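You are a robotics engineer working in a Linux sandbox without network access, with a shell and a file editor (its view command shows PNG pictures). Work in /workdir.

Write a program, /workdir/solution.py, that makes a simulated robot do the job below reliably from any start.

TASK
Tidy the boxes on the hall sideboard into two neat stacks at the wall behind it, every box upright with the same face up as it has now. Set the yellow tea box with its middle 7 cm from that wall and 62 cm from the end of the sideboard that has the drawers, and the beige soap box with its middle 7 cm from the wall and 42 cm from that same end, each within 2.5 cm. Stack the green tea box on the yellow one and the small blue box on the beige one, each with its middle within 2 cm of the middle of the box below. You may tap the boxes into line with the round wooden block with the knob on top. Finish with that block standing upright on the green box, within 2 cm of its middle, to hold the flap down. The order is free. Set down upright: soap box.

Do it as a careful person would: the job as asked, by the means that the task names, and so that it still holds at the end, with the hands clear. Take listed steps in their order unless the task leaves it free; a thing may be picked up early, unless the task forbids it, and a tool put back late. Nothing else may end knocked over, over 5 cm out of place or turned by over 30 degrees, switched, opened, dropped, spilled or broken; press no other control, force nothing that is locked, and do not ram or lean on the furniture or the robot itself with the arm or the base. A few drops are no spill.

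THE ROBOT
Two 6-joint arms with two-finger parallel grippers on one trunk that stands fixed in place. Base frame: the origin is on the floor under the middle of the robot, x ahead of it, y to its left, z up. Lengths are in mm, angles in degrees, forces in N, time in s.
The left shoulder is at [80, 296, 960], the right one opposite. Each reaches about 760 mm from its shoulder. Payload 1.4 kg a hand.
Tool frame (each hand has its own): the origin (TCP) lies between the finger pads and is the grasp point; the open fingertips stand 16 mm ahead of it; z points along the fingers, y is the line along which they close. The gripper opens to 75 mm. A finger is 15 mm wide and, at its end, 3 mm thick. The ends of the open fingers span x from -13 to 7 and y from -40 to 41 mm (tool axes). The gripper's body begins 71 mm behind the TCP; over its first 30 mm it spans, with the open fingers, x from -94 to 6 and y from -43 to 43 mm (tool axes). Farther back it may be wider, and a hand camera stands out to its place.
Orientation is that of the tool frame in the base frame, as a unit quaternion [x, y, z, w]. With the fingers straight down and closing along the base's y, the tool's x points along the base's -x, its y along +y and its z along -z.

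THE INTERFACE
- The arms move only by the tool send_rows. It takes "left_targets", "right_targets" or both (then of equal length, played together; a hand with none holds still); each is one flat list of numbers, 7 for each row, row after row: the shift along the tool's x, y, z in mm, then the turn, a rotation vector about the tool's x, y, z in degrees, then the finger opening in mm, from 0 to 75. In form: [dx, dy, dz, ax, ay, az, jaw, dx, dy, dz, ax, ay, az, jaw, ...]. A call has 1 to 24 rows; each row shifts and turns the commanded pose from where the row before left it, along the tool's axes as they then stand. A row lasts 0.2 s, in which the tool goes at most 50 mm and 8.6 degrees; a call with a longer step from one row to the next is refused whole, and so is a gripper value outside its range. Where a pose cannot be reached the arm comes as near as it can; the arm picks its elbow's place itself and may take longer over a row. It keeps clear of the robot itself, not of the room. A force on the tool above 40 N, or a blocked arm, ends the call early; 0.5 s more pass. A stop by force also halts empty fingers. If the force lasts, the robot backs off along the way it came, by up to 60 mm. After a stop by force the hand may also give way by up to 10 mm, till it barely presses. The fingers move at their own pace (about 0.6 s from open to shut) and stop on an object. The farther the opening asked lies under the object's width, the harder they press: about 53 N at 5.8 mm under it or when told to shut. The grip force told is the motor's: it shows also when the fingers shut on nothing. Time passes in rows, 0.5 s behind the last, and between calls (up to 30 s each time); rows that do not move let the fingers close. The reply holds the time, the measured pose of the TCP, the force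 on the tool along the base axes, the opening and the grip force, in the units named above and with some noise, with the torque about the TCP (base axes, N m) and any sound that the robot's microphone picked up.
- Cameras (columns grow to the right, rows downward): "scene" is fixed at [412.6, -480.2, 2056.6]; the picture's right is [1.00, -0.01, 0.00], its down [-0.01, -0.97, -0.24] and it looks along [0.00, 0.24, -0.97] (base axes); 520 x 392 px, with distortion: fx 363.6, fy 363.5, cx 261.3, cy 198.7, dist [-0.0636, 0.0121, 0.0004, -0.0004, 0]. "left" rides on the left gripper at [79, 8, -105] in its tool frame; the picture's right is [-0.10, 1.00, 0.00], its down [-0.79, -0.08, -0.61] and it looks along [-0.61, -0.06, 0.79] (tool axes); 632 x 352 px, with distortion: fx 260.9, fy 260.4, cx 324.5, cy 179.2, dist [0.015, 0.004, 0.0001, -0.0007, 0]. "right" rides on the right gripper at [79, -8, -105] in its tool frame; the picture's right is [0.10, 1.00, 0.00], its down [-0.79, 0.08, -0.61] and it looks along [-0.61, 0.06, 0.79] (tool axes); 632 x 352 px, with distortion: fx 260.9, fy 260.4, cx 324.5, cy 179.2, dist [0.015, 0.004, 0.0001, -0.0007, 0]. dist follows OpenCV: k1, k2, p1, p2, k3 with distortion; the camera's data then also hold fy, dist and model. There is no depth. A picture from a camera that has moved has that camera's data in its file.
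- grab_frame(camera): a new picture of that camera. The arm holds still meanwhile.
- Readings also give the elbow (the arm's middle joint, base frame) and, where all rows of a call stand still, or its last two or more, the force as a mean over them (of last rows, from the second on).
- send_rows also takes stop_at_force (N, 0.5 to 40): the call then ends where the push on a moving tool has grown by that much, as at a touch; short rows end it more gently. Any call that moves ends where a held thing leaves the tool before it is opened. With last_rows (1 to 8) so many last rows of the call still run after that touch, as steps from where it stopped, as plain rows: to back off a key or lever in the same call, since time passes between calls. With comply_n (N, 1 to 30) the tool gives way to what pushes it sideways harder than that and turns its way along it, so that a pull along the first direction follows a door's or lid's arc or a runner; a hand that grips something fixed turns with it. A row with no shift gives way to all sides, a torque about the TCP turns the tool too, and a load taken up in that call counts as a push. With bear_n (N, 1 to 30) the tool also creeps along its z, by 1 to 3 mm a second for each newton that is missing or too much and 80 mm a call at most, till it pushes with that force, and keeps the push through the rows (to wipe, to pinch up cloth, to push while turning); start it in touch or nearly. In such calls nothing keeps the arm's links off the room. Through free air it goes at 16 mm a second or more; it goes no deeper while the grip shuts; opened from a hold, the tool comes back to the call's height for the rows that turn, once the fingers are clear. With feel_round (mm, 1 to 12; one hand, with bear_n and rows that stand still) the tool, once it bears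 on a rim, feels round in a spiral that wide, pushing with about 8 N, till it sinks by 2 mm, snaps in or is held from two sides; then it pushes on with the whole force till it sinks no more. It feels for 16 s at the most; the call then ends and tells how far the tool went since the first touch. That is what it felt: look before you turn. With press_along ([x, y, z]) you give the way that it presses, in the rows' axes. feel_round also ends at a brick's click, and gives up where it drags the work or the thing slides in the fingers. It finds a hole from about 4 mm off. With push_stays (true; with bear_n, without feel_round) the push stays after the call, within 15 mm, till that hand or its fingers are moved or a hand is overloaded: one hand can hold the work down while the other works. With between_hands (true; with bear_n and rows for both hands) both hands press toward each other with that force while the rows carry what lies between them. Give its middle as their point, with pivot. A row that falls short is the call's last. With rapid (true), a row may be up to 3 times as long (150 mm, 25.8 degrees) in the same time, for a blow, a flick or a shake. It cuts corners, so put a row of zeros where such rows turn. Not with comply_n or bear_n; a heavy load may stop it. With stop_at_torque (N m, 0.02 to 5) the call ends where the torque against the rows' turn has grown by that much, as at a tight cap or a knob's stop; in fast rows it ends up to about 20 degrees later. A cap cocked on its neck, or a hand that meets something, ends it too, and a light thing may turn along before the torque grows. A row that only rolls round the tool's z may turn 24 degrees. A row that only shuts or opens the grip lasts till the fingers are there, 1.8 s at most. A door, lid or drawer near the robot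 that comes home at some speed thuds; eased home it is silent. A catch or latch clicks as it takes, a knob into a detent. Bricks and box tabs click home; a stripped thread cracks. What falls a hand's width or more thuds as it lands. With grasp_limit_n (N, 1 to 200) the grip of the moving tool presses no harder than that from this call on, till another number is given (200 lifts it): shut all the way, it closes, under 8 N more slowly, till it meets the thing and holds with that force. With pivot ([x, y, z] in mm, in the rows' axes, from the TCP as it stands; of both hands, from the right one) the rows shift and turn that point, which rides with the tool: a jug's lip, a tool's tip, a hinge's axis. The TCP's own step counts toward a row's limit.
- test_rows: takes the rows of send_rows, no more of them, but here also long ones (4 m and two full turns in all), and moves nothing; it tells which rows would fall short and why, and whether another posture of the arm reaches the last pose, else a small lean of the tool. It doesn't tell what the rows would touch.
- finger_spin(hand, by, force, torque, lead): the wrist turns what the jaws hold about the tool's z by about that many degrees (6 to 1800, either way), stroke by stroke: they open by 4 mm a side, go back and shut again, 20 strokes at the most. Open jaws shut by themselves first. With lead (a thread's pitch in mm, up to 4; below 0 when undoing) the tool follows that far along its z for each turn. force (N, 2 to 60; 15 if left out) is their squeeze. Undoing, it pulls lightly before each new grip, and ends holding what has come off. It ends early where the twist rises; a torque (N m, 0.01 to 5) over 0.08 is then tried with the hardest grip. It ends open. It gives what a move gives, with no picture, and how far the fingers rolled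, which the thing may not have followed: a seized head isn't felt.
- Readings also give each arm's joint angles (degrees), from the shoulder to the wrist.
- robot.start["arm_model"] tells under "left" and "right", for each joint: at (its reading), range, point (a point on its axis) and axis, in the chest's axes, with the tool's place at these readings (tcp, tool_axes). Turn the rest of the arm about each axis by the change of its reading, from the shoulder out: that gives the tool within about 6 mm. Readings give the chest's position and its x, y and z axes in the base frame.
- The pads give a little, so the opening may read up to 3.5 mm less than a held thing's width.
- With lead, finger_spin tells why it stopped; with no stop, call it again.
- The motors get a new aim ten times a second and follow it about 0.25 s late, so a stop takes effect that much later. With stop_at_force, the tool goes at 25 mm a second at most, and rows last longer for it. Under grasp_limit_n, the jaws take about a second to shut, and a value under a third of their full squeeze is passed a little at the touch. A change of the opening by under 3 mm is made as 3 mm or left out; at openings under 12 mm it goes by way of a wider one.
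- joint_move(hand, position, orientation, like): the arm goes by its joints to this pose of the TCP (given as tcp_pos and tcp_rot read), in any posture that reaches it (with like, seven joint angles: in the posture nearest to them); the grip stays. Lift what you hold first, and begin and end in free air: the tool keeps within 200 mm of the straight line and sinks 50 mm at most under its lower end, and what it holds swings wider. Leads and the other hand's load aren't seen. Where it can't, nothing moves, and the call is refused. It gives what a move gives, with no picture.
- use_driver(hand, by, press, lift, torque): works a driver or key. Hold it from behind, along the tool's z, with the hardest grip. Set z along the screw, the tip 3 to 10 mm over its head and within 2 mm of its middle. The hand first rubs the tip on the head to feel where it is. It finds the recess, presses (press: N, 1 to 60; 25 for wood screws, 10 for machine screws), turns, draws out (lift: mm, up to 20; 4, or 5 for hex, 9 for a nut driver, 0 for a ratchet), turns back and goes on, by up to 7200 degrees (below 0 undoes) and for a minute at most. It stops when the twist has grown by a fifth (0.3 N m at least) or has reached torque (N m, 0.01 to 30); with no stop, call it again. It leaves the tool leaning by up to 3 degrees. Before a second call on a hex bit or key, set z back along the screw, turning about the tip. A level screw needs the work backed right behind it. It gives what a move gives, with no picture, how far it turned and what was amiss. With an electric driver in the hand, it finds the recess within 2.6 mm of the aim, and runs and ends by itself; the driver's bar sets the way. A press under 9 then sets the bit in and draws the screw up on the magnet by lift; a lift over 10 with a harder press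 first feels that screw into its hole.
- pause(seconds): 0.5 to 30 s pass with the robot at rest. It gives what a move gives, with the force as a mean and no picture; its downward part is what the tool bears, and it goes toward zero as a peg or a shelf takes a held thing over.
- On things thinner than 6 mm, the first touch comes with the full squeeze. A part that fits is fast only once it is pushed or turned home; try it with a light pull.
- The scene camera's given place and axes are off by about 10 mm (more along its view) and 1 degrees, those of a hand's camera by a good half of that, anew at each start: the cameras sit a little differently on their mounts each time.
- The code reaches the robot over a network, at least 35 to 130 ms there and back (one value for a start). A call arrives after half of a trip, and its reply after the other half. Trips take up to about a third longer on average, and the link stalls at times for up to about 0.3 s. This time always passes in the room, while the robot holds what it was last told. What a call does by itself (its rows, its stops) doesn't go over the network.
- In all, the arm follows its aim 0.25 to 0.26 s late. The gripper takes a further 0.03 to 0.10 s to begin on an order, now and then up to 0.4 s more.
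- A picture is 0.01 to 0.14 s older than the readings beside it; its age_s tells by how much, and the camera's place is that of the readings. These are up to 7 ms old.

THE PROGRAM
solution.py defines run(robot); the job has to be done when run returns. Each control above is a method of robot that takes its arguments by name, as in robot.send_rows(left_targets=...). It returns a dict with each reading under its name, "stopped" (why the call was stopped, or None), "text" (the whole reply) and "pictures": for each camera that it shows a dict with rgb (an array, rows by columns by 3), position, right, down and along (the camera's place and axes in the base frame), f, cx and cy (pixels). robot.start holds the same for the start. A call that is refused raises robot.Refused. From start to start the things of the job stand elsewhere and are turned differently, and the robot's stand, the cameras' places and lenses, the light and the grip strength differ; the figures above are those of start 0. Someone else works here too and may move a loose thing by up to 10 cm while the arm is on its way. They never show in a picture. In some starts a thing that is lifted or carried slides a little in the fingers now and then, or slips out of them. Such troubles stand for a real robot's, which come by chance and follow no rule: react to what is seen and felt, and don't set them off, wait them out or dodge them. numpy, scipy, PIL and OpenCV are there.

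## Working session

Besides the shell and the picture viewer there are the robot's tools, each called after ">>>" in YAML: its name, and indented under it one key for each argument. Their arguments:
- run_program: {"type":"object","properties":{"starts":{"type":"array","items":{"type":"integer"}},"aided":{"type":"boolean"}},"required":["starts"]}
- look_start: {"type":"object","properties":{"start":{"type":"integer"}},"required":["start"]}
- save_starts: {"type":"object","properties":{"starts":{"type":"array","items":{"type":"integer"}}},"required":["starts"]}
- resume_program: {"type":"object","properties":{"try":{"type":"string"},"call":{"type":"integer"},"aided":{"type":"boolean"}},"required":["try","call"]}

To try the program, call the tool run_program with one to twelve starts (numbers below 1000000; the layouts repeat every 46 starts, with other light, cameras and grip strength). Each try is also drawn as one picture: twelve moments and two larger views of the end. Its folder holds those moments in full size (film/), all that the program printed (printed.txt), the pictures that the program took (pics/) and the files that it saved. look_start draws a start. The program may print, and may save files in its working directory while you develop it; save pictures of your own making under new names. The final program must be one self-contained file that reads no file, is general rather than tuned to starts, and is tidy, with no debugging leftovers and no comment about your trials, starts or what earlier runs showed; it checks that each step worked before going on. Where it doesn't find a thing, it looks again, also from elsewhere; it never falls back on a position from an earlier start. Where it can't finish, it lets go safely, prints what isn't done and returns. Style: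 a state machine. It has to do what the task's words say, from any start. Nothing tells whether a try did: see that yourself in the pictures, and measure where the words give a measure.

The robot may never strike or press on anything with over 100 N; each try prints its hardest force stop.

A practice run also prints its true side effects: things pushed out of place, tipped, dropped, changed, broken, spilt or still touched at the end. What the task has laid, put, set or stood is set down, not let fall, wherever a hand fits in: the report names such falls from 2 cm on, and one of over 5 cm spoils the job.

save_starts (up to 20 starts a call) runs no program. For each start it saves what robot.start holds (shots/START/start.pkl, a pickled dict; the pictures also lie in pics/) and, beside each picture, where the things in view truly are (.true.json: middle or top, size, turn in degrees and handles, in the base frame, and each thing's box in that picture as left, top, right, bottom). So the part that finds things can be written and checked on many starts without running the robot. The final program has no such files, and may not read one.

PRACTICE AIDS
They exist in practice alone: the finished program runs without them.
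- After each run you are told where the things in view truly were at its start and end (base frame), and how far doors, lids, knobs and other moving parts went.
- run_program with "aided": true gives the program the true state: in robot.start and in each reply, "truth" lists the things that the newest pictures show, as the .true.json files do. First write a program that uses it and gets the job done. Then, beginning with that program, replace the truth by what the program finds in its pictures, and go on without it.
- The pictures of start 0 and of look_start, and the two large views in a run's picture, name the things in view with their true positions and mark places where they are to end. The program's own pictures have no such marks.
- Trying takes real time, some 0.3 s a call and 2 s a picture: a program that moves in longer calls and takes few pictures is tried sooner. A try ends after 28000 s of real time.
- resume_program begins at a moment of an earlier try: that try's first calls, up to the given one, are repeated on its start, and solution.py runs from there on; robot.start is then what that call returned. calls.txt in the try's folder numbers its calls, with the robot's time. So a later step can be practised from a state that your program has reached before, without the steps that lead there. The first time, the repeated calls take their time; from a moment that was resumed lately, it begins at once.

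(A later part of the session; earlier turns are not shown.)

View /workdir/pics/m0.png

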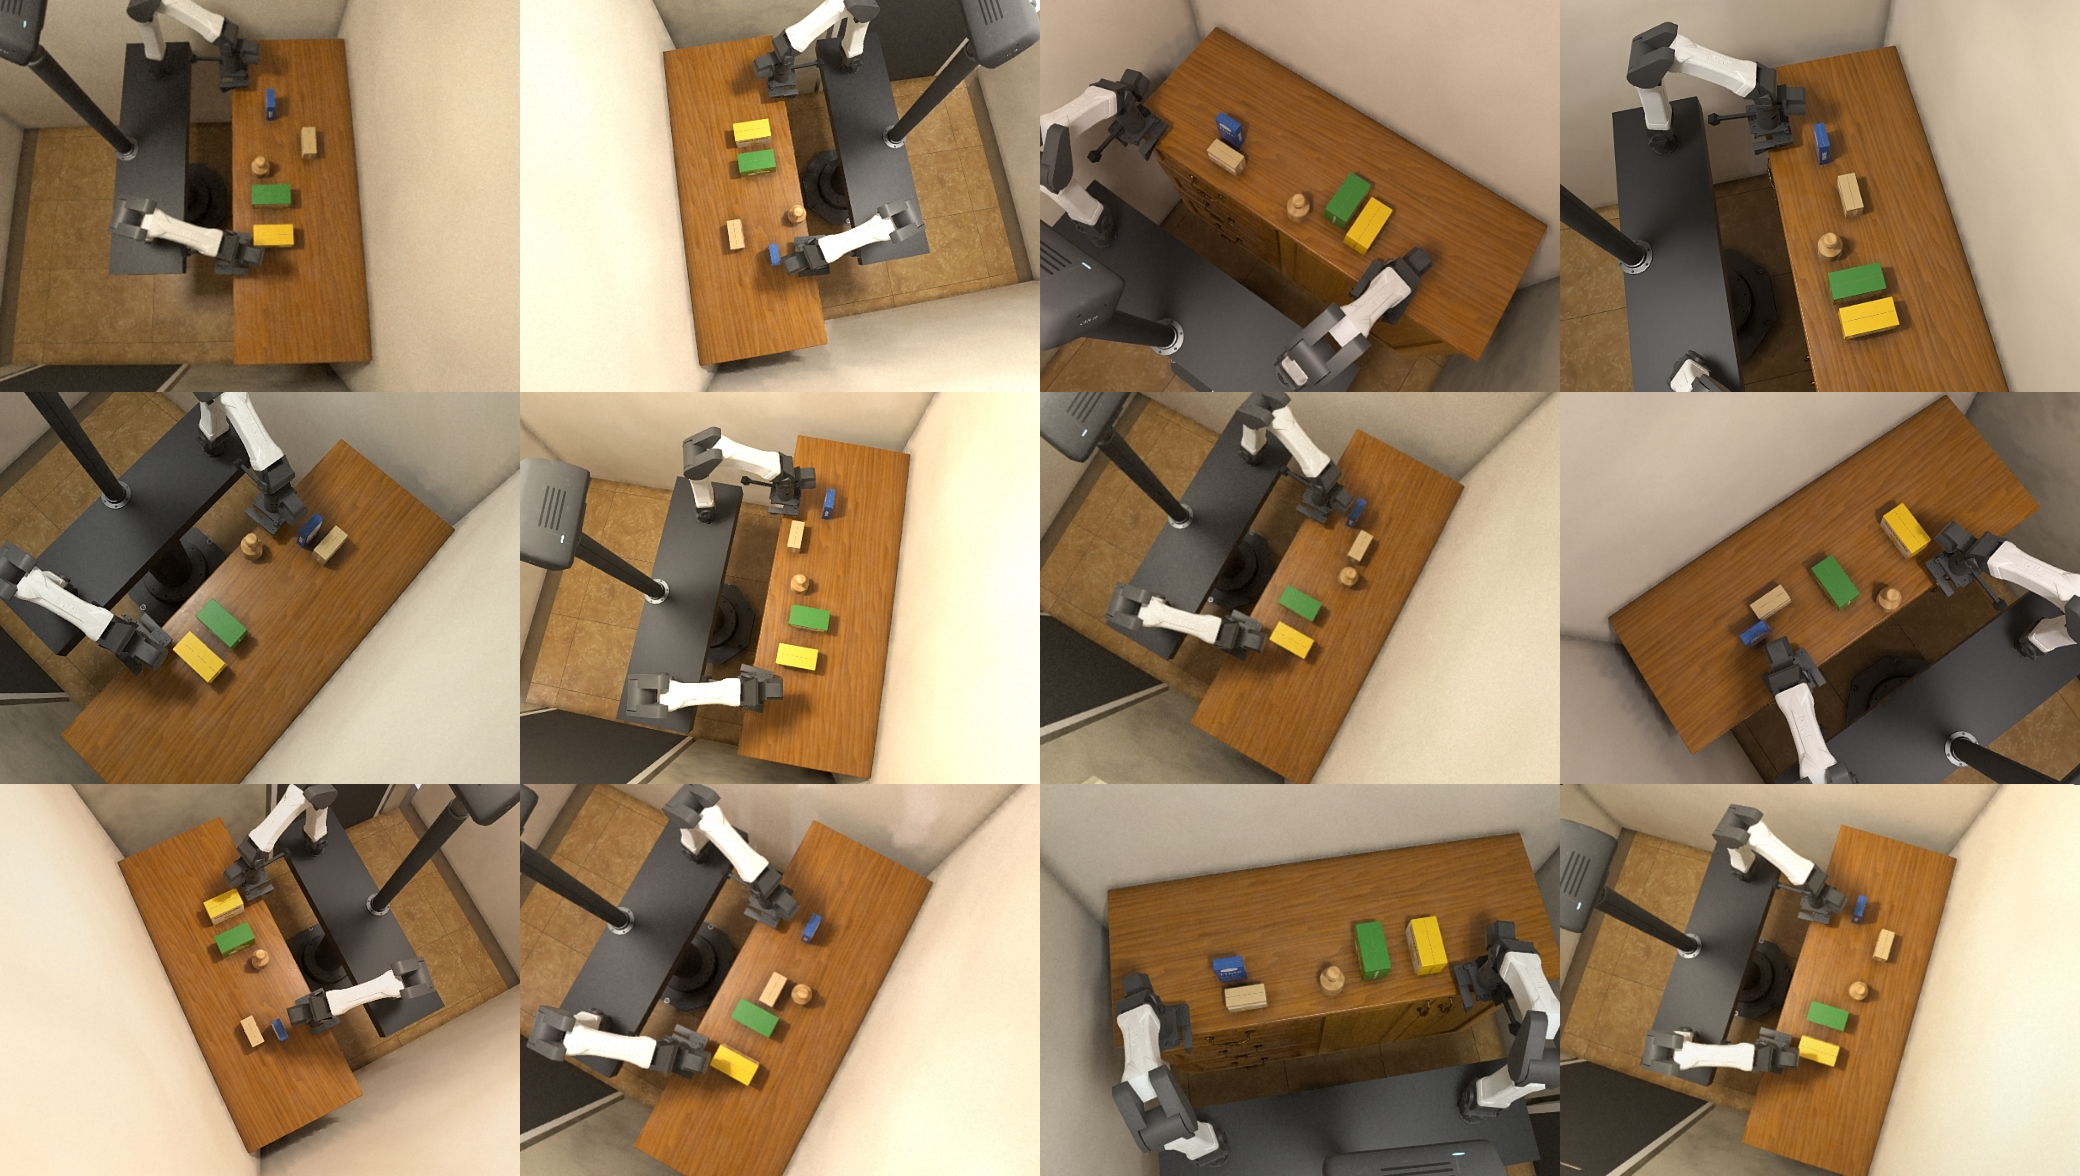

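>>> look_start:
  start: 14

```text
clock: 0.0
left_tcp_pos: [298.8, 246.3, 884.0]
left_tcp_rot: [-0.001, 1.0, 0.003, 0.0]
left_contact_force: [0.4, 0.0, 0.3]
left_torque: [0.02, 0.02, 0.03]
left_grip_width: 75.0
left_grip_force: 0.0
left_joint angles: [10.9, 7.7, 0.0, 118.8, 53.6, 90.3, 11.0]
left_elbow: [114.1, 289.1, 1221.9]
right_tcp_pos: [298.9, -242.1, 884.1]
right_tcp_rot: [-0.004, 1.0, 0.004, 0.001]
right_contact_force: [-0.5, 0.2, -0.6]
right_torque: [-0.03, 0.0, -0.02]
right_grip_width: 75.0
right_grip_force: 0.1
right_joint angles: [11.5, 7.7, 0.0, 118.7, 53.4, 89.7, 11.0]
right_elbow: [114.1, -289.0, 1222.0]
chest position: [0.1, 0.0, 960.0]
chest axes: [[1.0, 0.0, 0.0], [0.0, 1.0, 0.0], [0.0, 0.0, 1.0]]
pictures: runs/003_start14/pics/000_scene.png, runs/003_start14/pics/000_right.png, runs/003_start14/pics/000_left.png
```

```bash
cd /workdir; python3 -c "
from PIL import Image
ids=[14,22,24,25,32,36,38,12,13,19,28,35]
im=Image.new('RGB',(520*4,392*3))
for i,s in enumerate(ids):
    im.paste(Image.open(f'shots/{s}/pics/000_scene.png'),((i%4)*520,(i//4)*392))
im.save(f'pics/m1.png')
"; ls . pics
```

```text
.:
pics
runs
shots
start0
summ.py

pics:
m0.png
m1.png
```

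View /workdir/pics/m1.png

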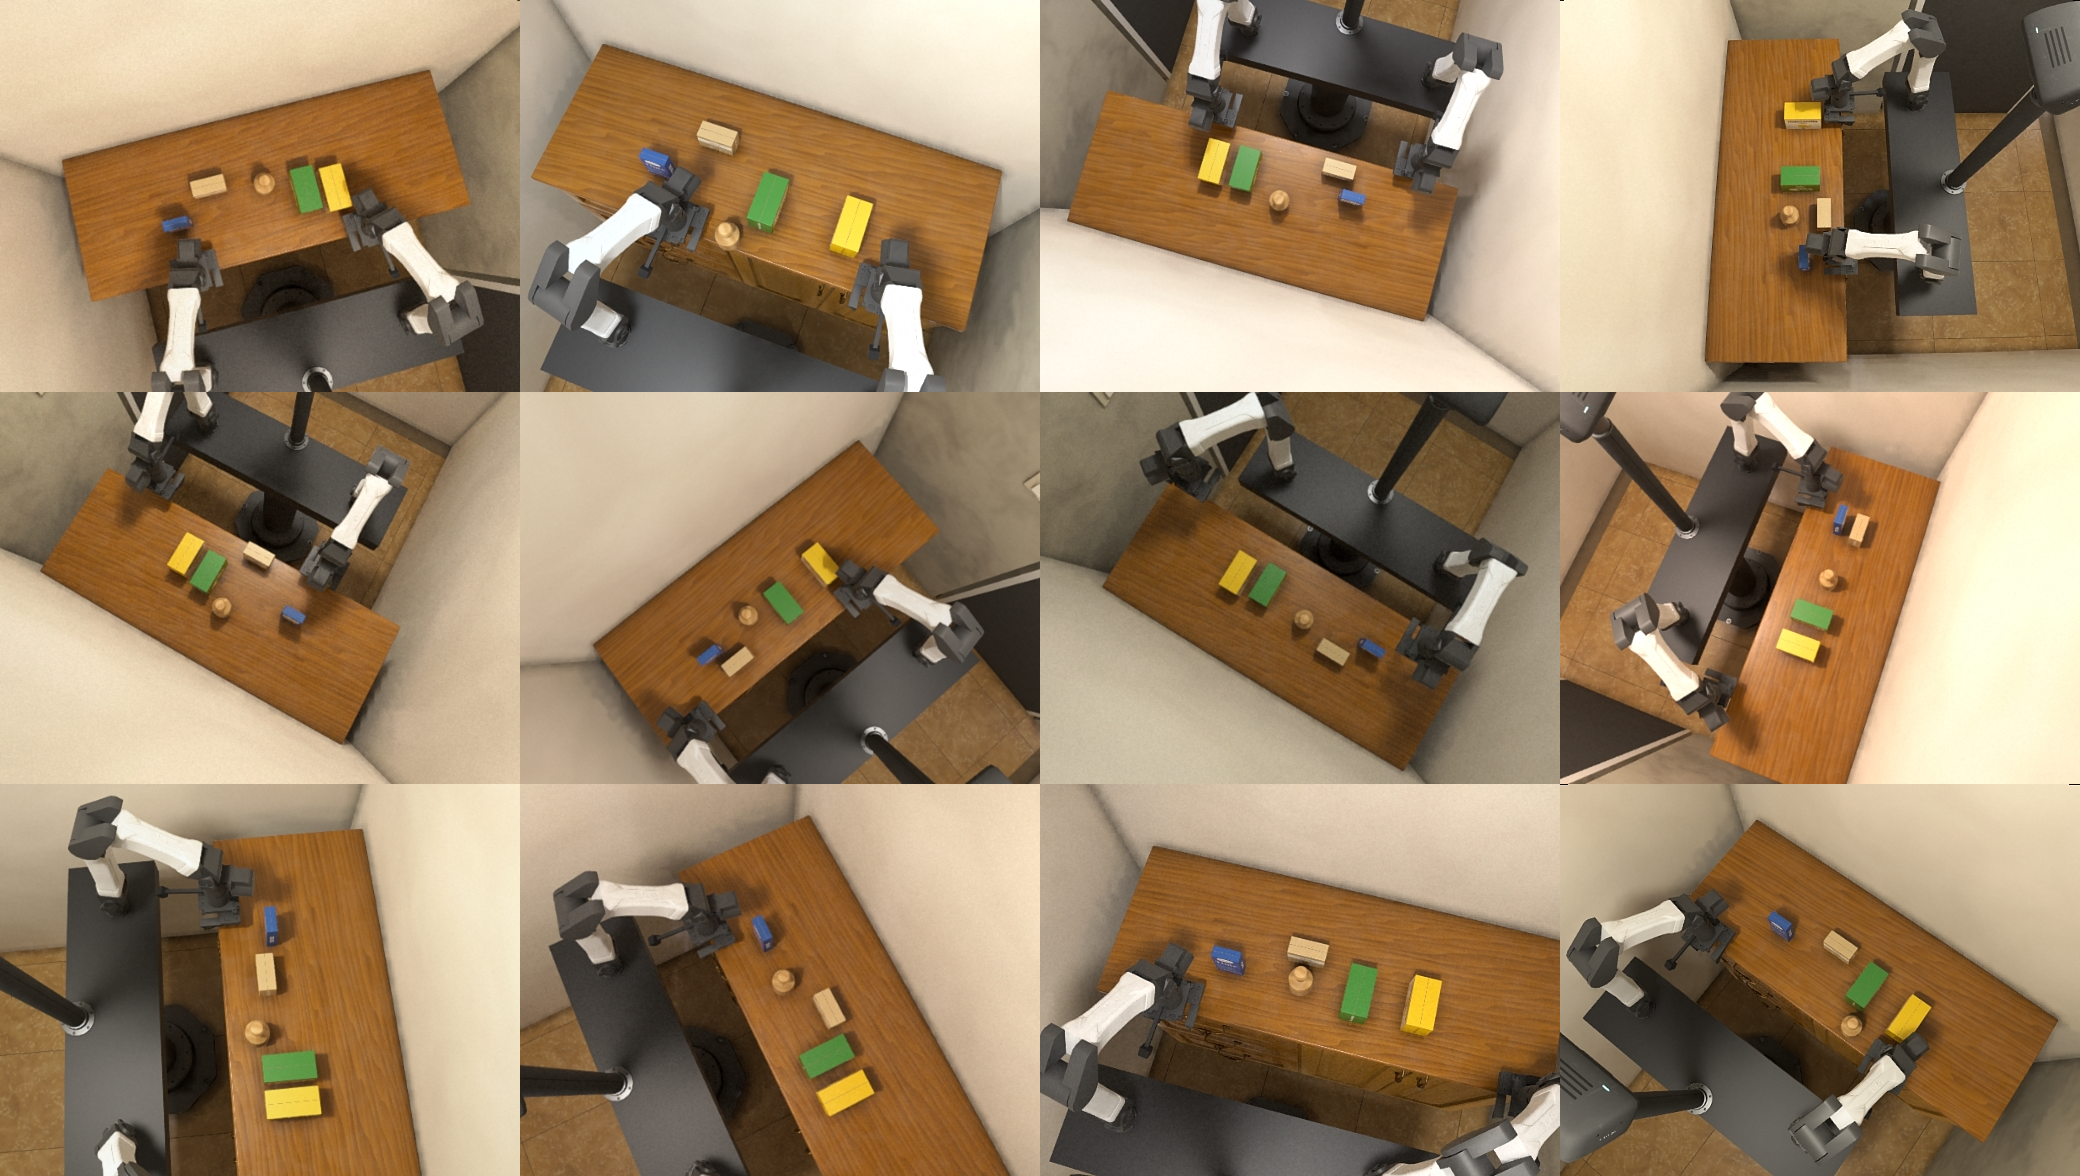

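```bash
cd /workdir; ls -R runs; python3 -c "
from PIL import Image
im=Image.open('runs/003_start14/pics/000_scene.png'); im.resize((1560,1176),Image.LANCZOS).save('pics/a.png')
im=Image.new('RGB',(632*3,352*4))
for i,s in enumerate([1,2,3,4,5,38]):
  for j,c in enumerate(['left','right']):
    k=i*2+j
    im.paste(Image.open(f'shots/{s}/pics/000_{c}.png'),((k%3)*632,(k//3)*352))
im.save('pics/m2.png')
"; cat shots/14/pics/000_scene.true.json
```

```text
runs:
003_start14

runs/003_start14:
pics

runs/003_start14/pics:
000_left.json
000_left.png
000_right.json
000_right.png
000_scene.json
000_scene.png
{"time_s": 0.0, "things": [{"name": "camomile box", "centre": [470.0, -173.0, 926.0], "size": [120.0, 62.0, 72.0], "yaw": -180.0, "tilt": 0, "foot_top_z": [890.0, 962.0], "box": [315, 163, 352, 213]}, {"name": "mint tea box", "centre": [485.0, -96.0, 926.0], "size": [120.0, 62.0, 72.0], "yaw": -180.0, "tilt": 0, "foot_top_z": [890.0, 962.0], "box": [287, 165, 323, 215]}, {"name": "laundry soap bar", "centre": [561.0, 159.0, 920.0], "size": [92.0, 42.0, 60.0], "yaw": -90.0, "tilt": 0, "foot_top_z": [890.0, 950.0], "box": [190, 174, 228, 199]}, {"name": "dye box", "centre": [478.0, 262.0, 940.0], "size": [66.0, 26.0, 100.0], "yaw": -90.0, "tilt": 0, "foot_top_z": [890.0, 990.0], "box": [162, 216, 194, 232]}, {"name": "grater pusher", "centre": [531.0, 9.0, 941.0], "size": [58.0, 58.0, 102.0], "yaw": 51.0, "tilt": 0, "foot_top_z": [890.0, 992.0], "handles": [[531.0, 9.0, 970.0]], "box": [254, 173, 275, 195]}, {"name": "hall bulb drawer", "centre": [465.0, 300.0, 731.0], "handles": [[320.0, 300.0, 752.0]], "moves": "slides", "axis": [-1.0, 0.0, 0.0], "now": 0.0, "shut_open": [0.0, 210.0]}, {"name": "moth paper box", "centre": [423.0, -259.0, 560.0], "size": [80.0, 28.0, 120.0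], "yaw": -92.0, "tilt": 0, "foot_top_z": [500.0, 620.0]}, {"name": "moth paper box", "centre": [482.0, -254.0, 560.0], "size": [80.0, 28.0, 120.0], "yaw": -91.0, "tilt": 0, "foot_top_z": [500.0, 620.0]}, {"name": "hall linen drawer", "centre": [465.0, 300.0, 498.0], "handles": [[320.0, 300.0, 520.0]], "moves": "slides", "axis": [-1.0, 0.0, 0.0], "now": 0.0, "shut_open": [0.0, 210.0]}, {"name": "hall cupboard left door", "centre": [356.0, -102.0, 482.0], "handles": [[320.0, -222.0, 762.0]], "moves": "turns", "axis": [0.0, 0.0, -1.0], "pivot": [349.0, 44.0, 100.0], "now": 0.0, "shut_open": [0.0, 105.0]}, {"name": "hall cupboard right door", "centre": [356.0, -402.0, 482.0], "handles": [[320.0, -282.0, 762.0]], "moves": "turns", "axis": [0.0, 0.0, 1.0], "pivot": [349.0, -548.0, 100.0], "now": 0.0, "shut_open": [0.0, 105.0]}]}
```

View /workdir/pics/a.png

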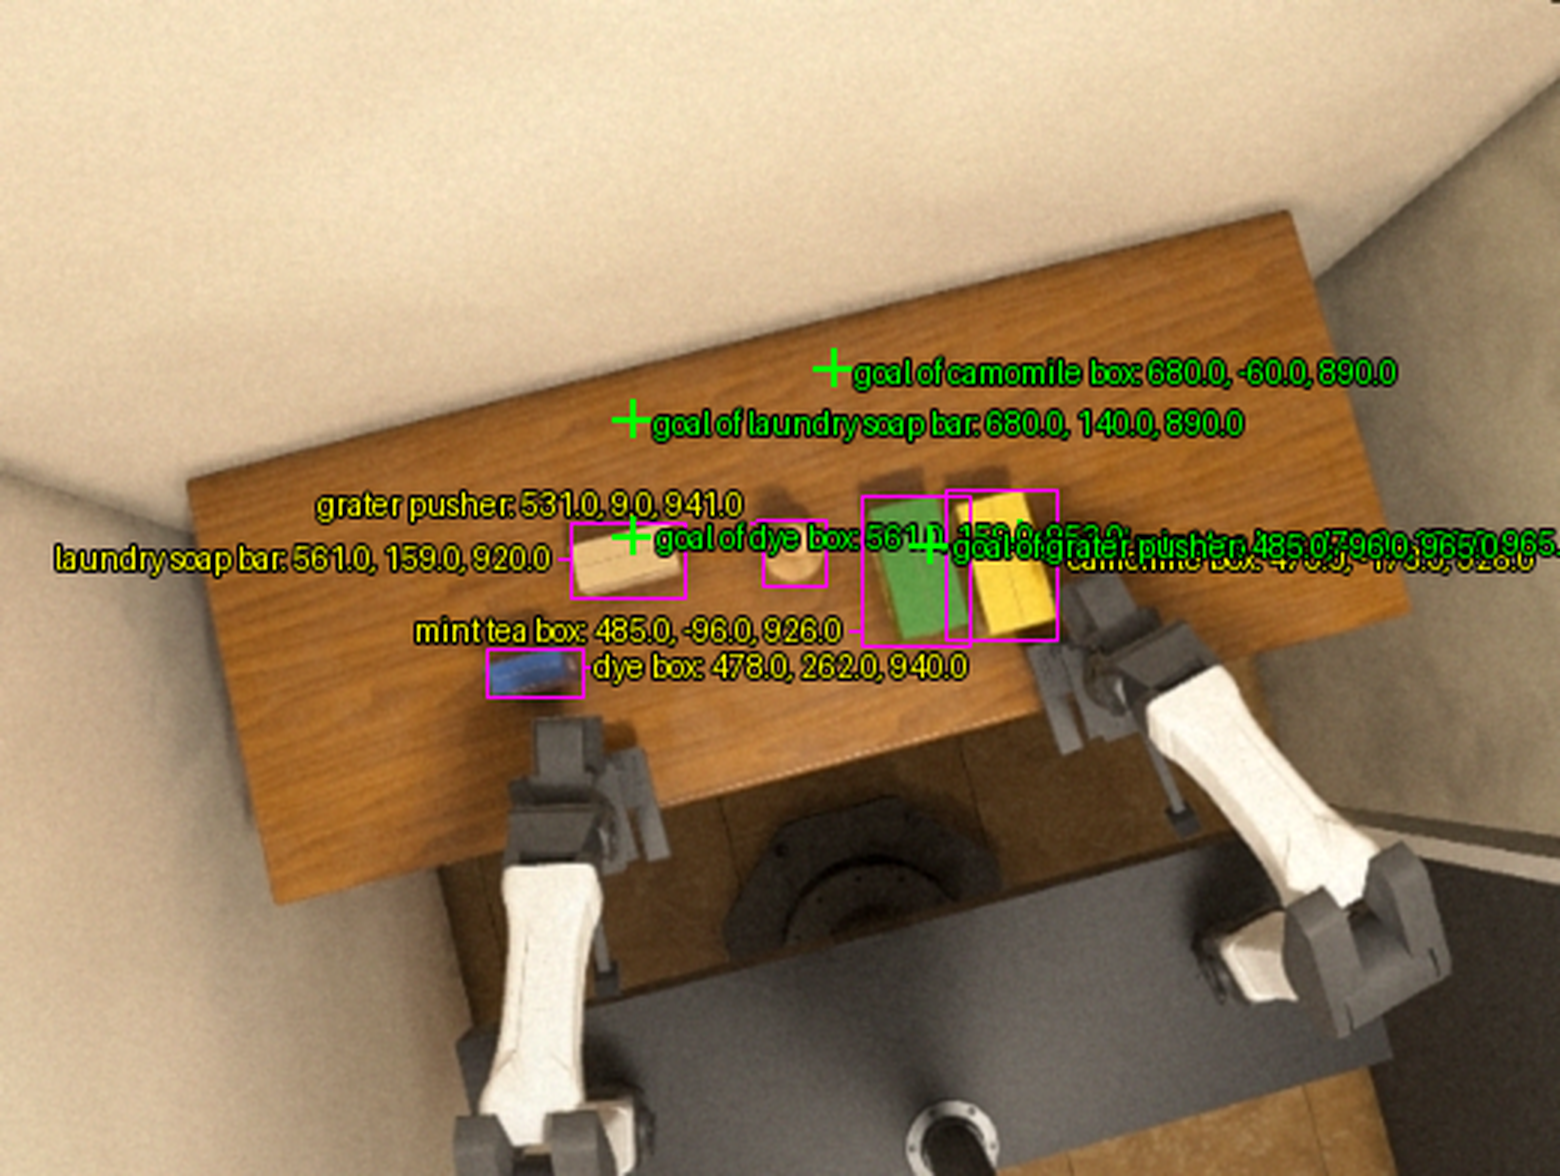

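View /workdir/pics/m2.png

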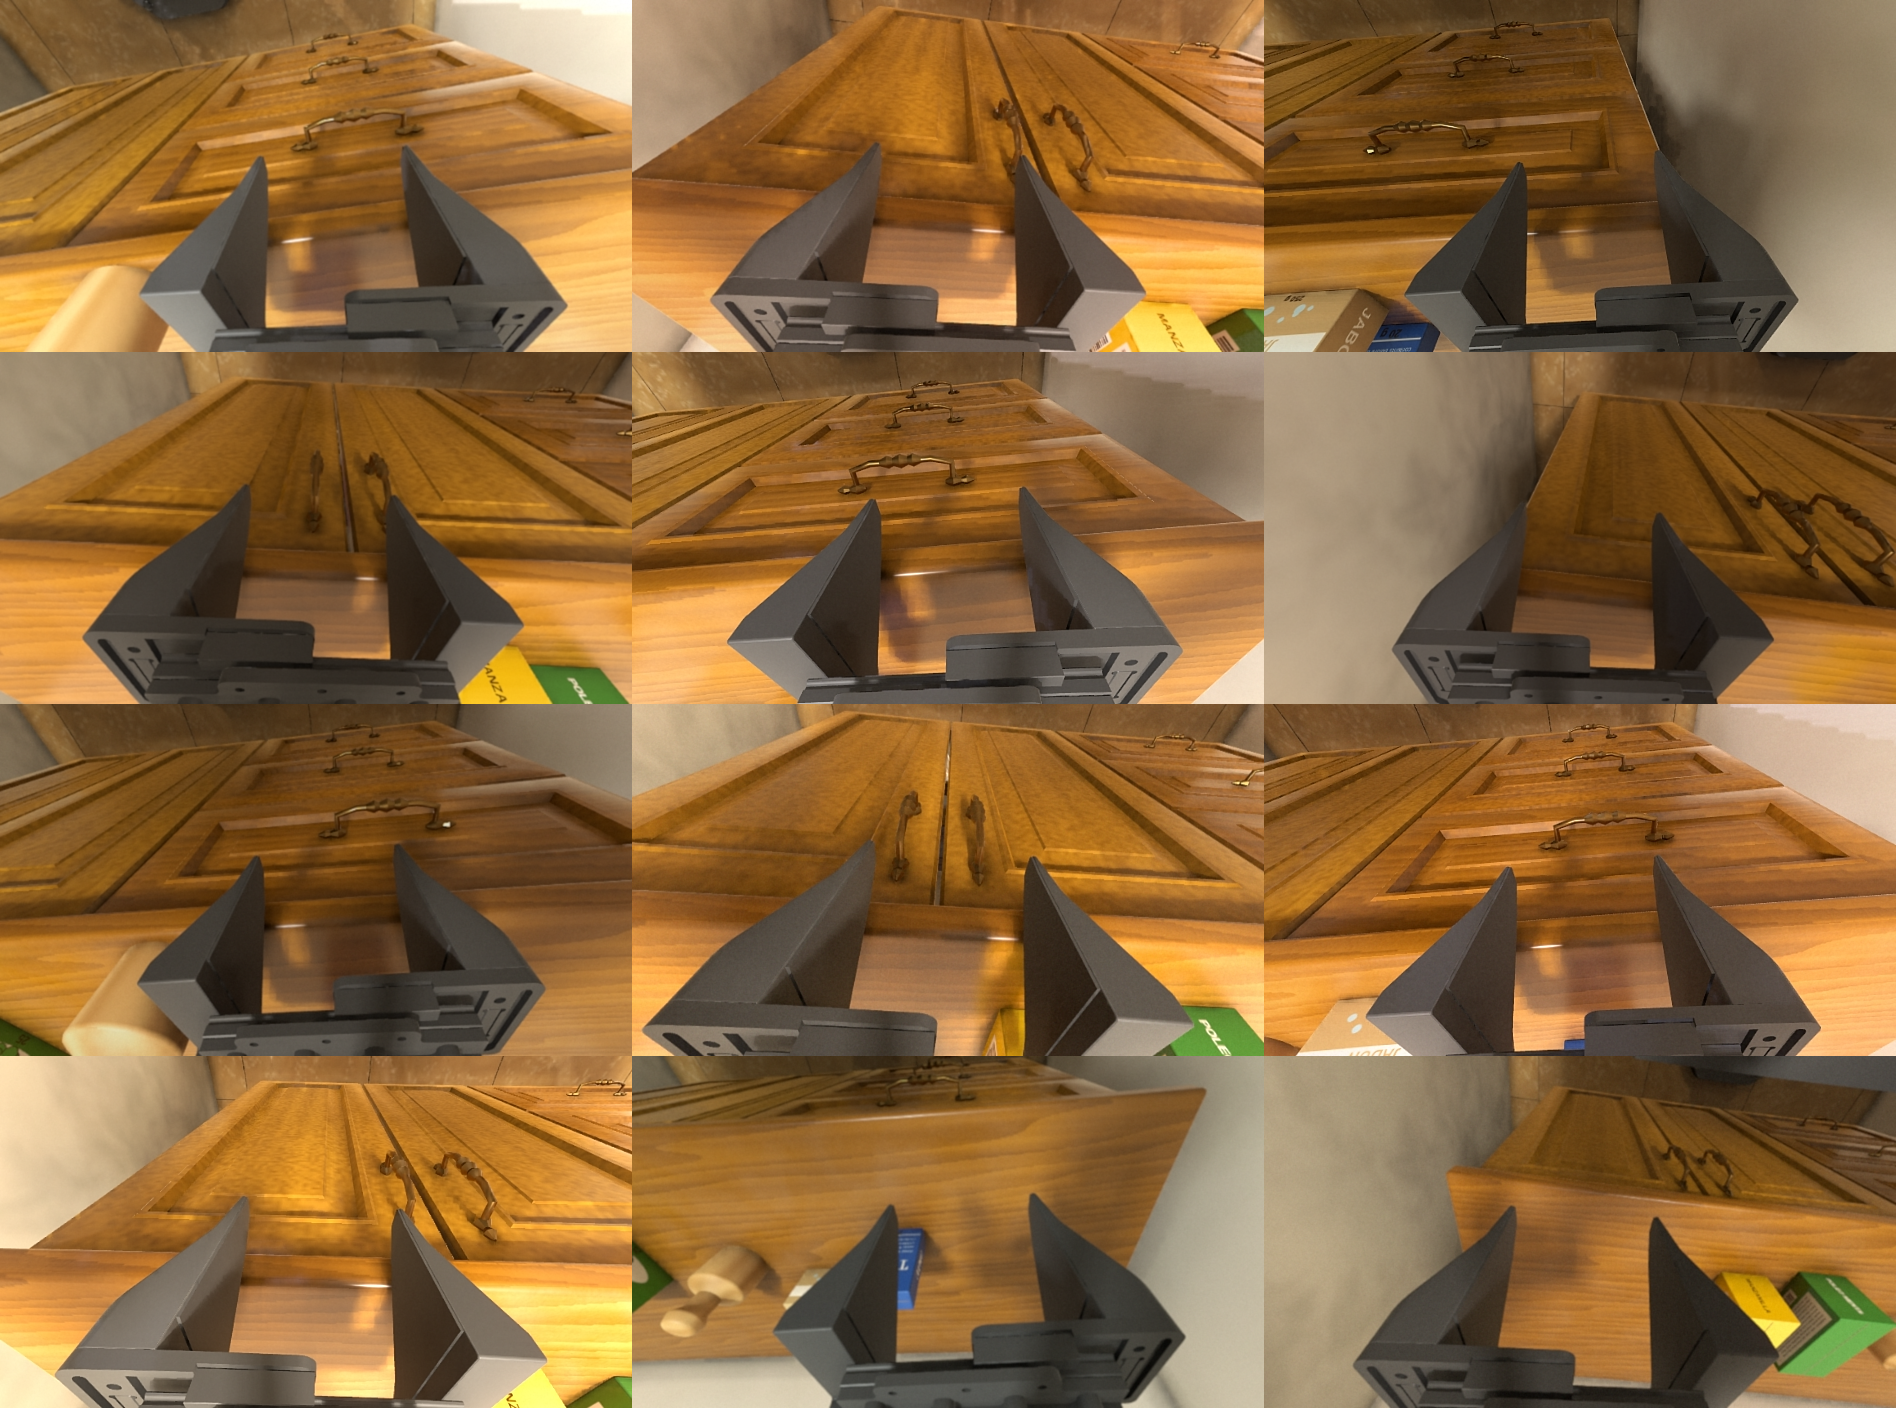

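```bash
cd /workdir; cat > kin0.py <<'E'
import pickle,numpy as np,json
from scipy.spatial.transform import Rotation as Ro
np.set_printoptions(precision=2,suppress=True,linewidth=150)
def fk_all(m,q):
    R=np.eye(3);t=np.zeros(3);pts=[];axs=[]
    for i in range(7):
        a=np.array(m['axis'][i]);p=np.array(m['point'][i])
        pts.append(R@p+t);axs.append(R@a)
        if np.linalg.norm(a)<.5: continue
        Ri=Ro.from_rotvec(a/np.linalg.norm(a)*np.radians(q[i]-m['at'][i])).as_matrix()
        t=R@(p-Ri@p)+t;R=R@Ri
    return np.array(pts),np.array(axs),R@np.array(m['tcp'])+t,R@np.array(m['tool_axes']).T
if __name__=='__main__':
  for s in (0,38):
    d=pickle.load(open(f'shots/{s}/start.pkl','rb'))
    for h in ('left','right'):
        p,a,t,R=fk_all(d['arm_model'][h],[0,0,0,0,0,90,0]);print(h);print(np.c_[p,a],t);print(R)
  for s in range(40):
    t=json.load(open(f'shots/{s}/pics/000_scene.true.json'))['things']
    dr=[th for th in t if 'drawer' in th['name']][0]['centre']
    print(s,dr[0]+285,dr[1]+260,end=' | ')
E
python3 kin0.py
```

```text
left
[[ 60.   300.   -40.9    0.     0.    -1.  ]
 [ 79.96 300.01   0.     0.     1.     0.  ]
 [ 79.96 300.01   0.     0.     0.     0.  ]
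 [ 80.04 299.95 263.97   0.     1.    -0.  ]
 [ 20.08 299.97 508.88   0.     1.    -0.  ]
 [-19.49 300.   582.9   -1.     0.    -0.  ]
 [ 20.01 299.98 618.18   0.    -0.    -1.  ]] [ 64.07 300.02 749.13]
[[ 1. -0. -0.]
 [-0.  1.  0.]
 [ 0. -0.  1.]]
right
[[  60.   -300.    -40.9     0.      0.      1.  ]
 [  80.01 -300.     -0.      0.      1.      0.  ]
 [  80.01 -300.     -0.      0.      0.      0.  ]
 [  79.99 -299.97  263.96    0.      1.      0.  ]
 [  19.94 -300.    508.97    0.      1.      0.  ]
 [ -19.54 -299.98  582.99    1.     -0.     -0.  ]
 [  19.91 -299.97  618.27    0.     -0.      1.  ]] [  63.98 -299.99  749.22]
[[ 1.  0.  0.]
 [-0.  1. -0.]
 [-0.  0.  1.]]
left
[[ 60.   300.   -40.9    0.     0.    -1.  ]
 [ 80.   300.02   0.     0.     1.     0.  ]
 [ 80.   300.02   0.     0.     0.     0.  ]
 [ 79.98 299.93 264.     0.     1.    -0.  ]
 [ 20.01 299.95 508.98   0.     1.     0.  ]
 [-19.47 299.99 582.96  -1.     0.    -0.  ]
 [ 19.97 299.94 618.28   0.     0.    -1.  ]] [ 63.99 300.03 749.28]
[[ 1.  0. -0.]
 [-0.  1. -0.]
 [ 0.  0.  1.]]
right
[[  60.   -300.    -40.9     0.      0.      1.  ]
 [  80.04 -299.96   -0.     -0.      1.      0.  ]
 [  80.04 -299.96   -0.      0.      0.      0.  ]
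 [  79.95 -300.    263.97   -0.      1.     -0.  ]
 [  19.87 -299.96  509.04   -0.      1.     -0.  ]
 [ -19.57 -299.99  583.02    1.      0.      0.  ]
 [  19.91 -300.06  618.35   -0.     -0.      1.  ]] [  63.88 -299.98  749.32]
[[ 1. -0. -0.]
 [ 0.  1. -0.]
 [ 0.  0.  1.]]
0 750.0 410.0 | 1 750.0 660.0 | 2 750.0 460.0 | 3 750.0 460.0 | 4 750.0 560.0 | 5 750.0 660.0 | 6 750.0 560.0 | 7 750.0 560.0 | 8 750.0 560.0 | 9 750.0 560.0 | 10 750.0 510.0 | 11 750.0 560.0 | 12 750.0 460.0 | 13 750.0 460.0 | 14 750.0 560.0 | 15 750.0 560.0 | 16 750.0 560.0 | 17 750.0 460.0 | 18 750.0 660.0 | 19 750.0 460.0 | 20 750.0 560.0 | 21 750.0 560.0 | 22 750.0 660.0 | 23 750.0 560.0 | 24 800.0 460.0 | 25 750.0 560.0 | 26 750.0 560.0 | 27 750.0 460.0 | 28 750.0 460.0 | 29 750.0 560.0 | 30 750.0 660.0 | 31 750.0 560.0 | 32 800.0 610.0 | 33 750.0 460.0 | 34 750.0 460.0 | 35 750.0 410.0 | 36 750.0 510.0 | 37 750.0 560.0 | 38 700.0 510.0 | 39 750.0 460.0 | 
```

```bash
cd /workdir; cat > kin.py <<'E'
import numpy as np
def rx(a): c,s=np.cos(np.radians(a)),np.sin(np.radians(a)); return np.array([[1,0,0],[0,c,-s],[0,s,c]])
def ry(a): c,s=np.cos(np.radians(a)),np.sin(np.radians(a)); return np.array([[c,0,s],[0,1,0],[-s,0,c]])
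def rz(a): c,s=np.cos(np.radians(a)),np.sin(np.radians(a)); return np.array([[c,-s,0],[s,c,0],[0,0,1]])
SIDE={'left':-1,'right':1}
LO=np.array([-148,-88,2,-88,2,-118.]);HI=np.array([173,118,175,88,178,118.])
L2=np.hypot(245,60);A2=np.degrees(np.arctan2(60,245))
def tool(az,p,roll=0): return rz(az)@ry(90+p)@rz(roll)   # p: pitch below horizontal
def ik(h,P,R):
    s=SIDE[h];W=P-R@[44,0,166.2]-[60,-300*s,960]
    az=np.degrees(np.arctan2(W[1],W[0]));M=rz(-az)@R
    b=np.degrees(np.arcsin(np.clip(-M[1,2],-1,1)));t=np.degrees(np.arctan2(M[0,2],M[2,2]))%360
    c=np.degrees(np.arctan2(M[1,0],M[1,1]))
    u=np.hypot(W[0],W[1])-20-74*np.sin(np.radians(t));v=W[2]-74*np.cos(np.radians(t));d=np.hypot(u,v)
    e=np.degrees(np.arccos(np.clip((d*d-264**2-L2**2)/(2*264*L2),-1,1)))
    q2=np.degrees(np.arctan2(u,v)-np.arctan2(L2*np.sin(np.radians(e)),264+L2*np.cos(np.radians(e))))
    q3=e+A2
    return np.array([s*az,q2,q3,t-q2-q3,90+s*b,s*c]),264+L2-d
def fk(h,q):
    s=SIDE[h];R=rz(s*q[0]);p=np.array([60,-300*s,960.])+R@[20,0,0];pts=[p]
    R=R@ry(q[1]);p=p+R@[0,0,264];pts.append(p)
    R=R@ry(q[2]);p=p+R@[-60,0,245];pts.append(p)
    R=R@ry(q[3]);p=p+R@[0,0,74];pts.append(p)
    R=R@rx(s*(q[4]-90))@rz(s*q[5]);return p+R@[44,0,166.2],R,pts
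def ok(h,P,R,m=10):
    q,sl=ik(h,P,R);return sl>m and (q>LO+3).all() and (q<HI-3).all()
E
cat > t1.py <<'E'
from kin import *
np.set_printoptions(precision=1,suppress=True)
print(ik('left',np.array([297.7,243.9,884.1]),tool(0,90)),ik('right',np.array([292.8,-377.7,884.4]),tool(0,90)))
for wall,end in [(750,410),(750,460),(750,510),(750,560),(750,660),(800,460),(800,610)]:
  print(wall,end)
  for n,P in dict(yel=(wall-100,end-620,945),grn=(wall-100,end-620,1010),knob=(wall-70,end-620,1114),pbody=(wall-70,end-620,1064),soap=(wall-85,end-420,935),blue=(wall-70,end-420,1020)).items():
    o=f'  {n:6s}'
    for h in SIDE:
      sq=[p for p in range(-20,90) if ok(h,np.array(P,float),tool(0,p))]
      az=np.degrees(np.arctan2(P[1]+300*SIDE[h],P[0]-60))
      ra=[p for p in range(-20,90) if ok(h,np.array(P,float),tool(az,p))]
      f=lambda l:(f'{min(l):3d}..{max(l):3d}' if l else '   --   ')
      o+=f' {h}: sq {f(sq)} rad({az:4.0f}) {f(ra)} |'
    print(o)
E
python3 t1.py
```

```text
(array([ 11.3,   7.5, 119. ,  53.5,  90. ,  11.3]), np.float64(202.54055726707918)) (array([-15.7,   7.6, 118.9,  53.6,  90. , -15.7]), np.float64(202.15599530982166))
750 410
  yel    left: sq    --    rad( -41)    --    | right: sq -14.. 51 rad(   9) -14.. 52 |
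  grn    left: sq    --    rad( -41)    --    | right: sq -20.. 44 rad(   9) -20.. 45 |
  knob   left: sq    --    rad( -39)    --    | right: sq -20.. 25 rad(   8) -20.. 25 |
  pbody  left: sq    --    rad( -39)    --    | right: sq -20.. 32 rad(   8) -20.. 32 |
  soap   left: sq -20.. 28 rad( -27) -20.. 33 | right: sq -20.. 31 rad(  26) -20.. 36 |
  blue   left: sq -20.. 16 rad( -27) -20.. 22 | right: sq -20.. 19 rad(  25) -20.. 24 |
750 460
  yel    left: sq    --    rad( -38) -20.. 11 | right: sq -15.. 49 rad(  13) -15.. 50 |
  grn    left: sq    --    rad( -38) -20..  5 | right: sq -20.. 42 rad(  13) -20.. 43 |
  knob   left: sq    --    rad( -37)    --    | right: sq -20.. 22 rad(  13) -20.. 23 |
  pbody  left: sq    --    rad( -37)    --    | right: sq -20.. 29 rad(  13) -20.. 30 |
  soap   left: sq -20.. 35 rad( -23) -20.. 39 | right: sq -20.. 22 rad(  29) -20.. 30 |
  blue   left: sq -20.. 23 rad( -23) -20.. 27 | right: sq -20.. 10 rad(  29) -20.. 18 |
750 510
  yel    left: sq -20..  7 rad( -35) -20.. 22 | right: sq -17.. 45 rad(  18) -17.. 47 |
  grn    left: sq -20..  1 rad( -35) -20.. 16 | right: sq -20.. 38 rad(  18) -20.. 40 |
  knob   left: sq    --    rad( -33) -20.. -9 | right: sq -20.. 19 rad(  17) -20.. 21 |
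  pbody  left: sq    --    rad( -33) -20..  0 | right: sq -20.. 25 rad(  17) -20.. 27 |
  soap   left: sq -19.. 41 rad( -19) -18.. 43 | right: sq -20..  9 rad(  33) -20.. 22 |
  blue   left: sq -20.. 29 rad( -19) -20.. 31 | right: sq -17.. -9 rad(  32) -20.. 10 |
750 560
  yel    left: sq -20.. 21 rad( -31) -20.. 30 | right: sq -19.. 40 rad(  22) -19.. 43 |
  grn    left: sq -20.. 15 rad( -31) -20.. 24 | right: sq -20.. 33 rad(  22) -20.. 36 |
  knob   left: sq -20..-11 rad( -30) -20..  3 | right: sq -20.. 14 rad(  21) -20.. 17 |
  pbody  left: sq -20.. -1 rad( -30) -20.. 10 | right: sq -20.. 20 rad(  21) -20.. 24 |
  soap   left: sq -17.. 45 rad( -15) -16.. 46 | right: sq    --    rad(  36) -20.. 11 |
  blue   left: sq -20.. 33 rad( -14) -20.. 35 | right: sq    --    rad(  35) -20.. -4 |
750 660
  yel    left: sq -20.. 38 rad( -24) -20.. 41 | right: sq -20.. 25 rad(  30) -20.. 32 |
  grn    left: sq -20.. 31 rad( -24) -20.. 35 | right: sq -20.. 19 rad(  30) -20.. 26 |
  knob   left: sq -20.. 11 rad( -23) -20.. 15 | right: sq -20.. -4 rad(  29) -20..  6 |
  pbody  left: sq -20.. 18 rad( -23) -20.. 22 | right: sq -20..  4 rad(  29) -20.. 13 |
  soap   left: sq -14.. 50 rad(  -6) -14.. 50 | right: sq    --    rad(  42)    --    |
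  blue   left: sq -20.. 38 rad(  -6) -20.. 38 | right: sq    --    rad(  41)    --    |
800 460
  yel    left: sq    --    rad( -36)    --    | right: sq -20.. 38 rad(  12) -20.. 39 |
  grn    left: sq    --    rad( -36)    --    | right: sq -20.. 31 rad(  12) -20.. 32 |
  knob   left: sq    --    rad( -34)    --    | right: sq -20.. 11 rad(  12) -20.. 12 |
  pbody  left: sq    --    rad( -34)    --    | right: sq -20.. 18 rad(  12) -20.. 19 |
  soap   left: sq -20.. 22 rad( -22) -20.. 27 | right: sq -18..  4 rad(  27) -20.. 16 |
  blue   left: sq -20.. 10 rad( -21) -20.. 15 | right: sq    --    rad(  27) -20..  2 |
800 610
  yel    left: sq -20.. 17 rad( -26) -20.. 24 | right: sq -20.. 21 rad(  24) -20.. 26 |
  grn    left: sq -20.. 11 rad( -26) -20.. 18 | right: sq -20.. 15 rad(  24) -20.. 21 |
  knob   left: sq    --    rad( -25) -20.. -6 | right: sq -20..-12 rad(  23) -20.. -2 |
  pbody  left: sq -20..-10 rad( -25) -20..  2 | right: sq -20.. -2 rad(  23) -20..  6 |
  soap   left: sq -20.. 37 rad( -10) -20.. 37 | right: sq    --    rad(  37)    --    |
  blue   left: sq -20.. 25 rad(  -9) -20.. 26 | right: sq    --    rad(  36)    --    |
```

```bash
cd /workdir; mkdir -p dev; cat kin.py > dev/base.py; cat >> dev/base.py <<'E'
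import pickle
from scipy.spatial.transform import Rotation as Ro
np.set_printoptions(precision=1,suppress=True,linewidth=170)
class B:
    def __init__(s,robot):
        s.r=robot;s.last=robot.start;s.log=[('start',robot.start)]
        s.cmd={h:s.meas(h) for h in SIDE};s.jaw={h:75 for h in SIDE}
    def meas(s,h): return np.array(s.last[h+'_tcp_pos']),Ro.from_quat(s.last[h+'_tcp_rot']).as_matrix()
    def go(s,h,P,R=None,jaw=None,v=40,w=7,tag='',**kw):
        P0,R0=s.cmd[h];P=np.array(P,float);R=R0 if R is None else R
        if jaw is not None: s.jaw[h]=jaw
        rv=Ro.from_matrix(R0.T@R).as_rotvec();n=max(1,int(np.ceil(max(np.linalg.norm(P-P0)/v,np.degrees(np.linalg.norm(rv))/w))))
        rows=[]
        for i in range(n):
            Ri=R0@Ro.from_rotvec(rv*i/n).as_matrix()
            rows.append([*(Ri.T@(P-P0)/n),*np.degrees(rv/n),s.jaw[h]])
        for i in range(0,n,24):
            s.last=s.r.send_rows(**{h+'_targets':[float(x) for r in rows[i:i+24] for x in r]},**kw)
        s.cmd[h]=(P,R);s.show(h,tag)
    def show(s,h,tag=''):
        P,R=s.cmd[h];p,r=s.meas(h);L=s.last
        print(tag,h,'t',L['clock'],'cmd',P,'err',p-P,'rot',np.degrees(Ro.from_matrix(r@R.T).as_rotvec()),'F',L[h+'_contact_force'],'w',L[h+'_grip_width'],L[h+'_grip_force'],L['stopped'],list(L.get('pictures',{})))
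        s.log.append((tag,L))
    def pic(s,c,tag=''):
        L=s.r.grab_frame(camera=c);s.log.append((tag,L));s.last={**s.last,**L};return L
    def save(s): pickle.dump([(t,dict(l)) for t,l in s.log],open('log.pkl','wb'))
E
cat dev/base.py > solution.py; cat >> solution.py <<'E'
def run(robot):
    b=B(robot)
    for h in SIDE:
        b.go(h,b.cmd[h][0],tag='zero');b.go(h,b.cmd[h][0]+[0,0,180],tag='up')
    print(b.last['text'])
    for i in range(3): b.go('right',b.cmd['right'][0],tag='zero')
    L=b.pic('scene');print(L['text'][:1500]);print(L.keys())
    b.go('left',[400,150,1150],tool(-60,50));b.go('right',[420,-120,1120],tool(0,45))
    b.pic('left');b.pic('right');b.pic('scene')
    b.go('right',[400,-120,1120],tool(0,20));b.pic('left');b.pic('scene')
    b.go('left',[300,350,1150],tool(0,70))
    for P,az,p in [([420,-170,1060],0,70),([420,-170,1060],0,55),([380,-170,1030],0,45),([400,-120,1060],0,35),([400,-250,1060],20,50),([330,-120,1100],0,60),([330,-120,1100],0,80)]:
        b.go('right',P,tool(az,p));b.pic('right')
    b.pic('scene')
    b.go('right',[500,-170,1080],tool(0,40));b.go('right',[640,-60,1040],tool(0,28));b.pic('right');b.pic('scene')
    for d in ([0,0,10],[0,0,-10],[0,0,-3],[0,0,-3],[0,0,-3],[0,3,0],[0,3,0],[0,3,0],[0,-3,0],[0,-3,0],[0,-3,0],[-5,0,0],[-5,0,0]):
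        b.go('right',b.cmd['right'][0]+d,tag=str(d))
    b.last=robot.pause(seconds=2);b.show('right','pause')
    b.save()
E
```

```text
(no output)
```

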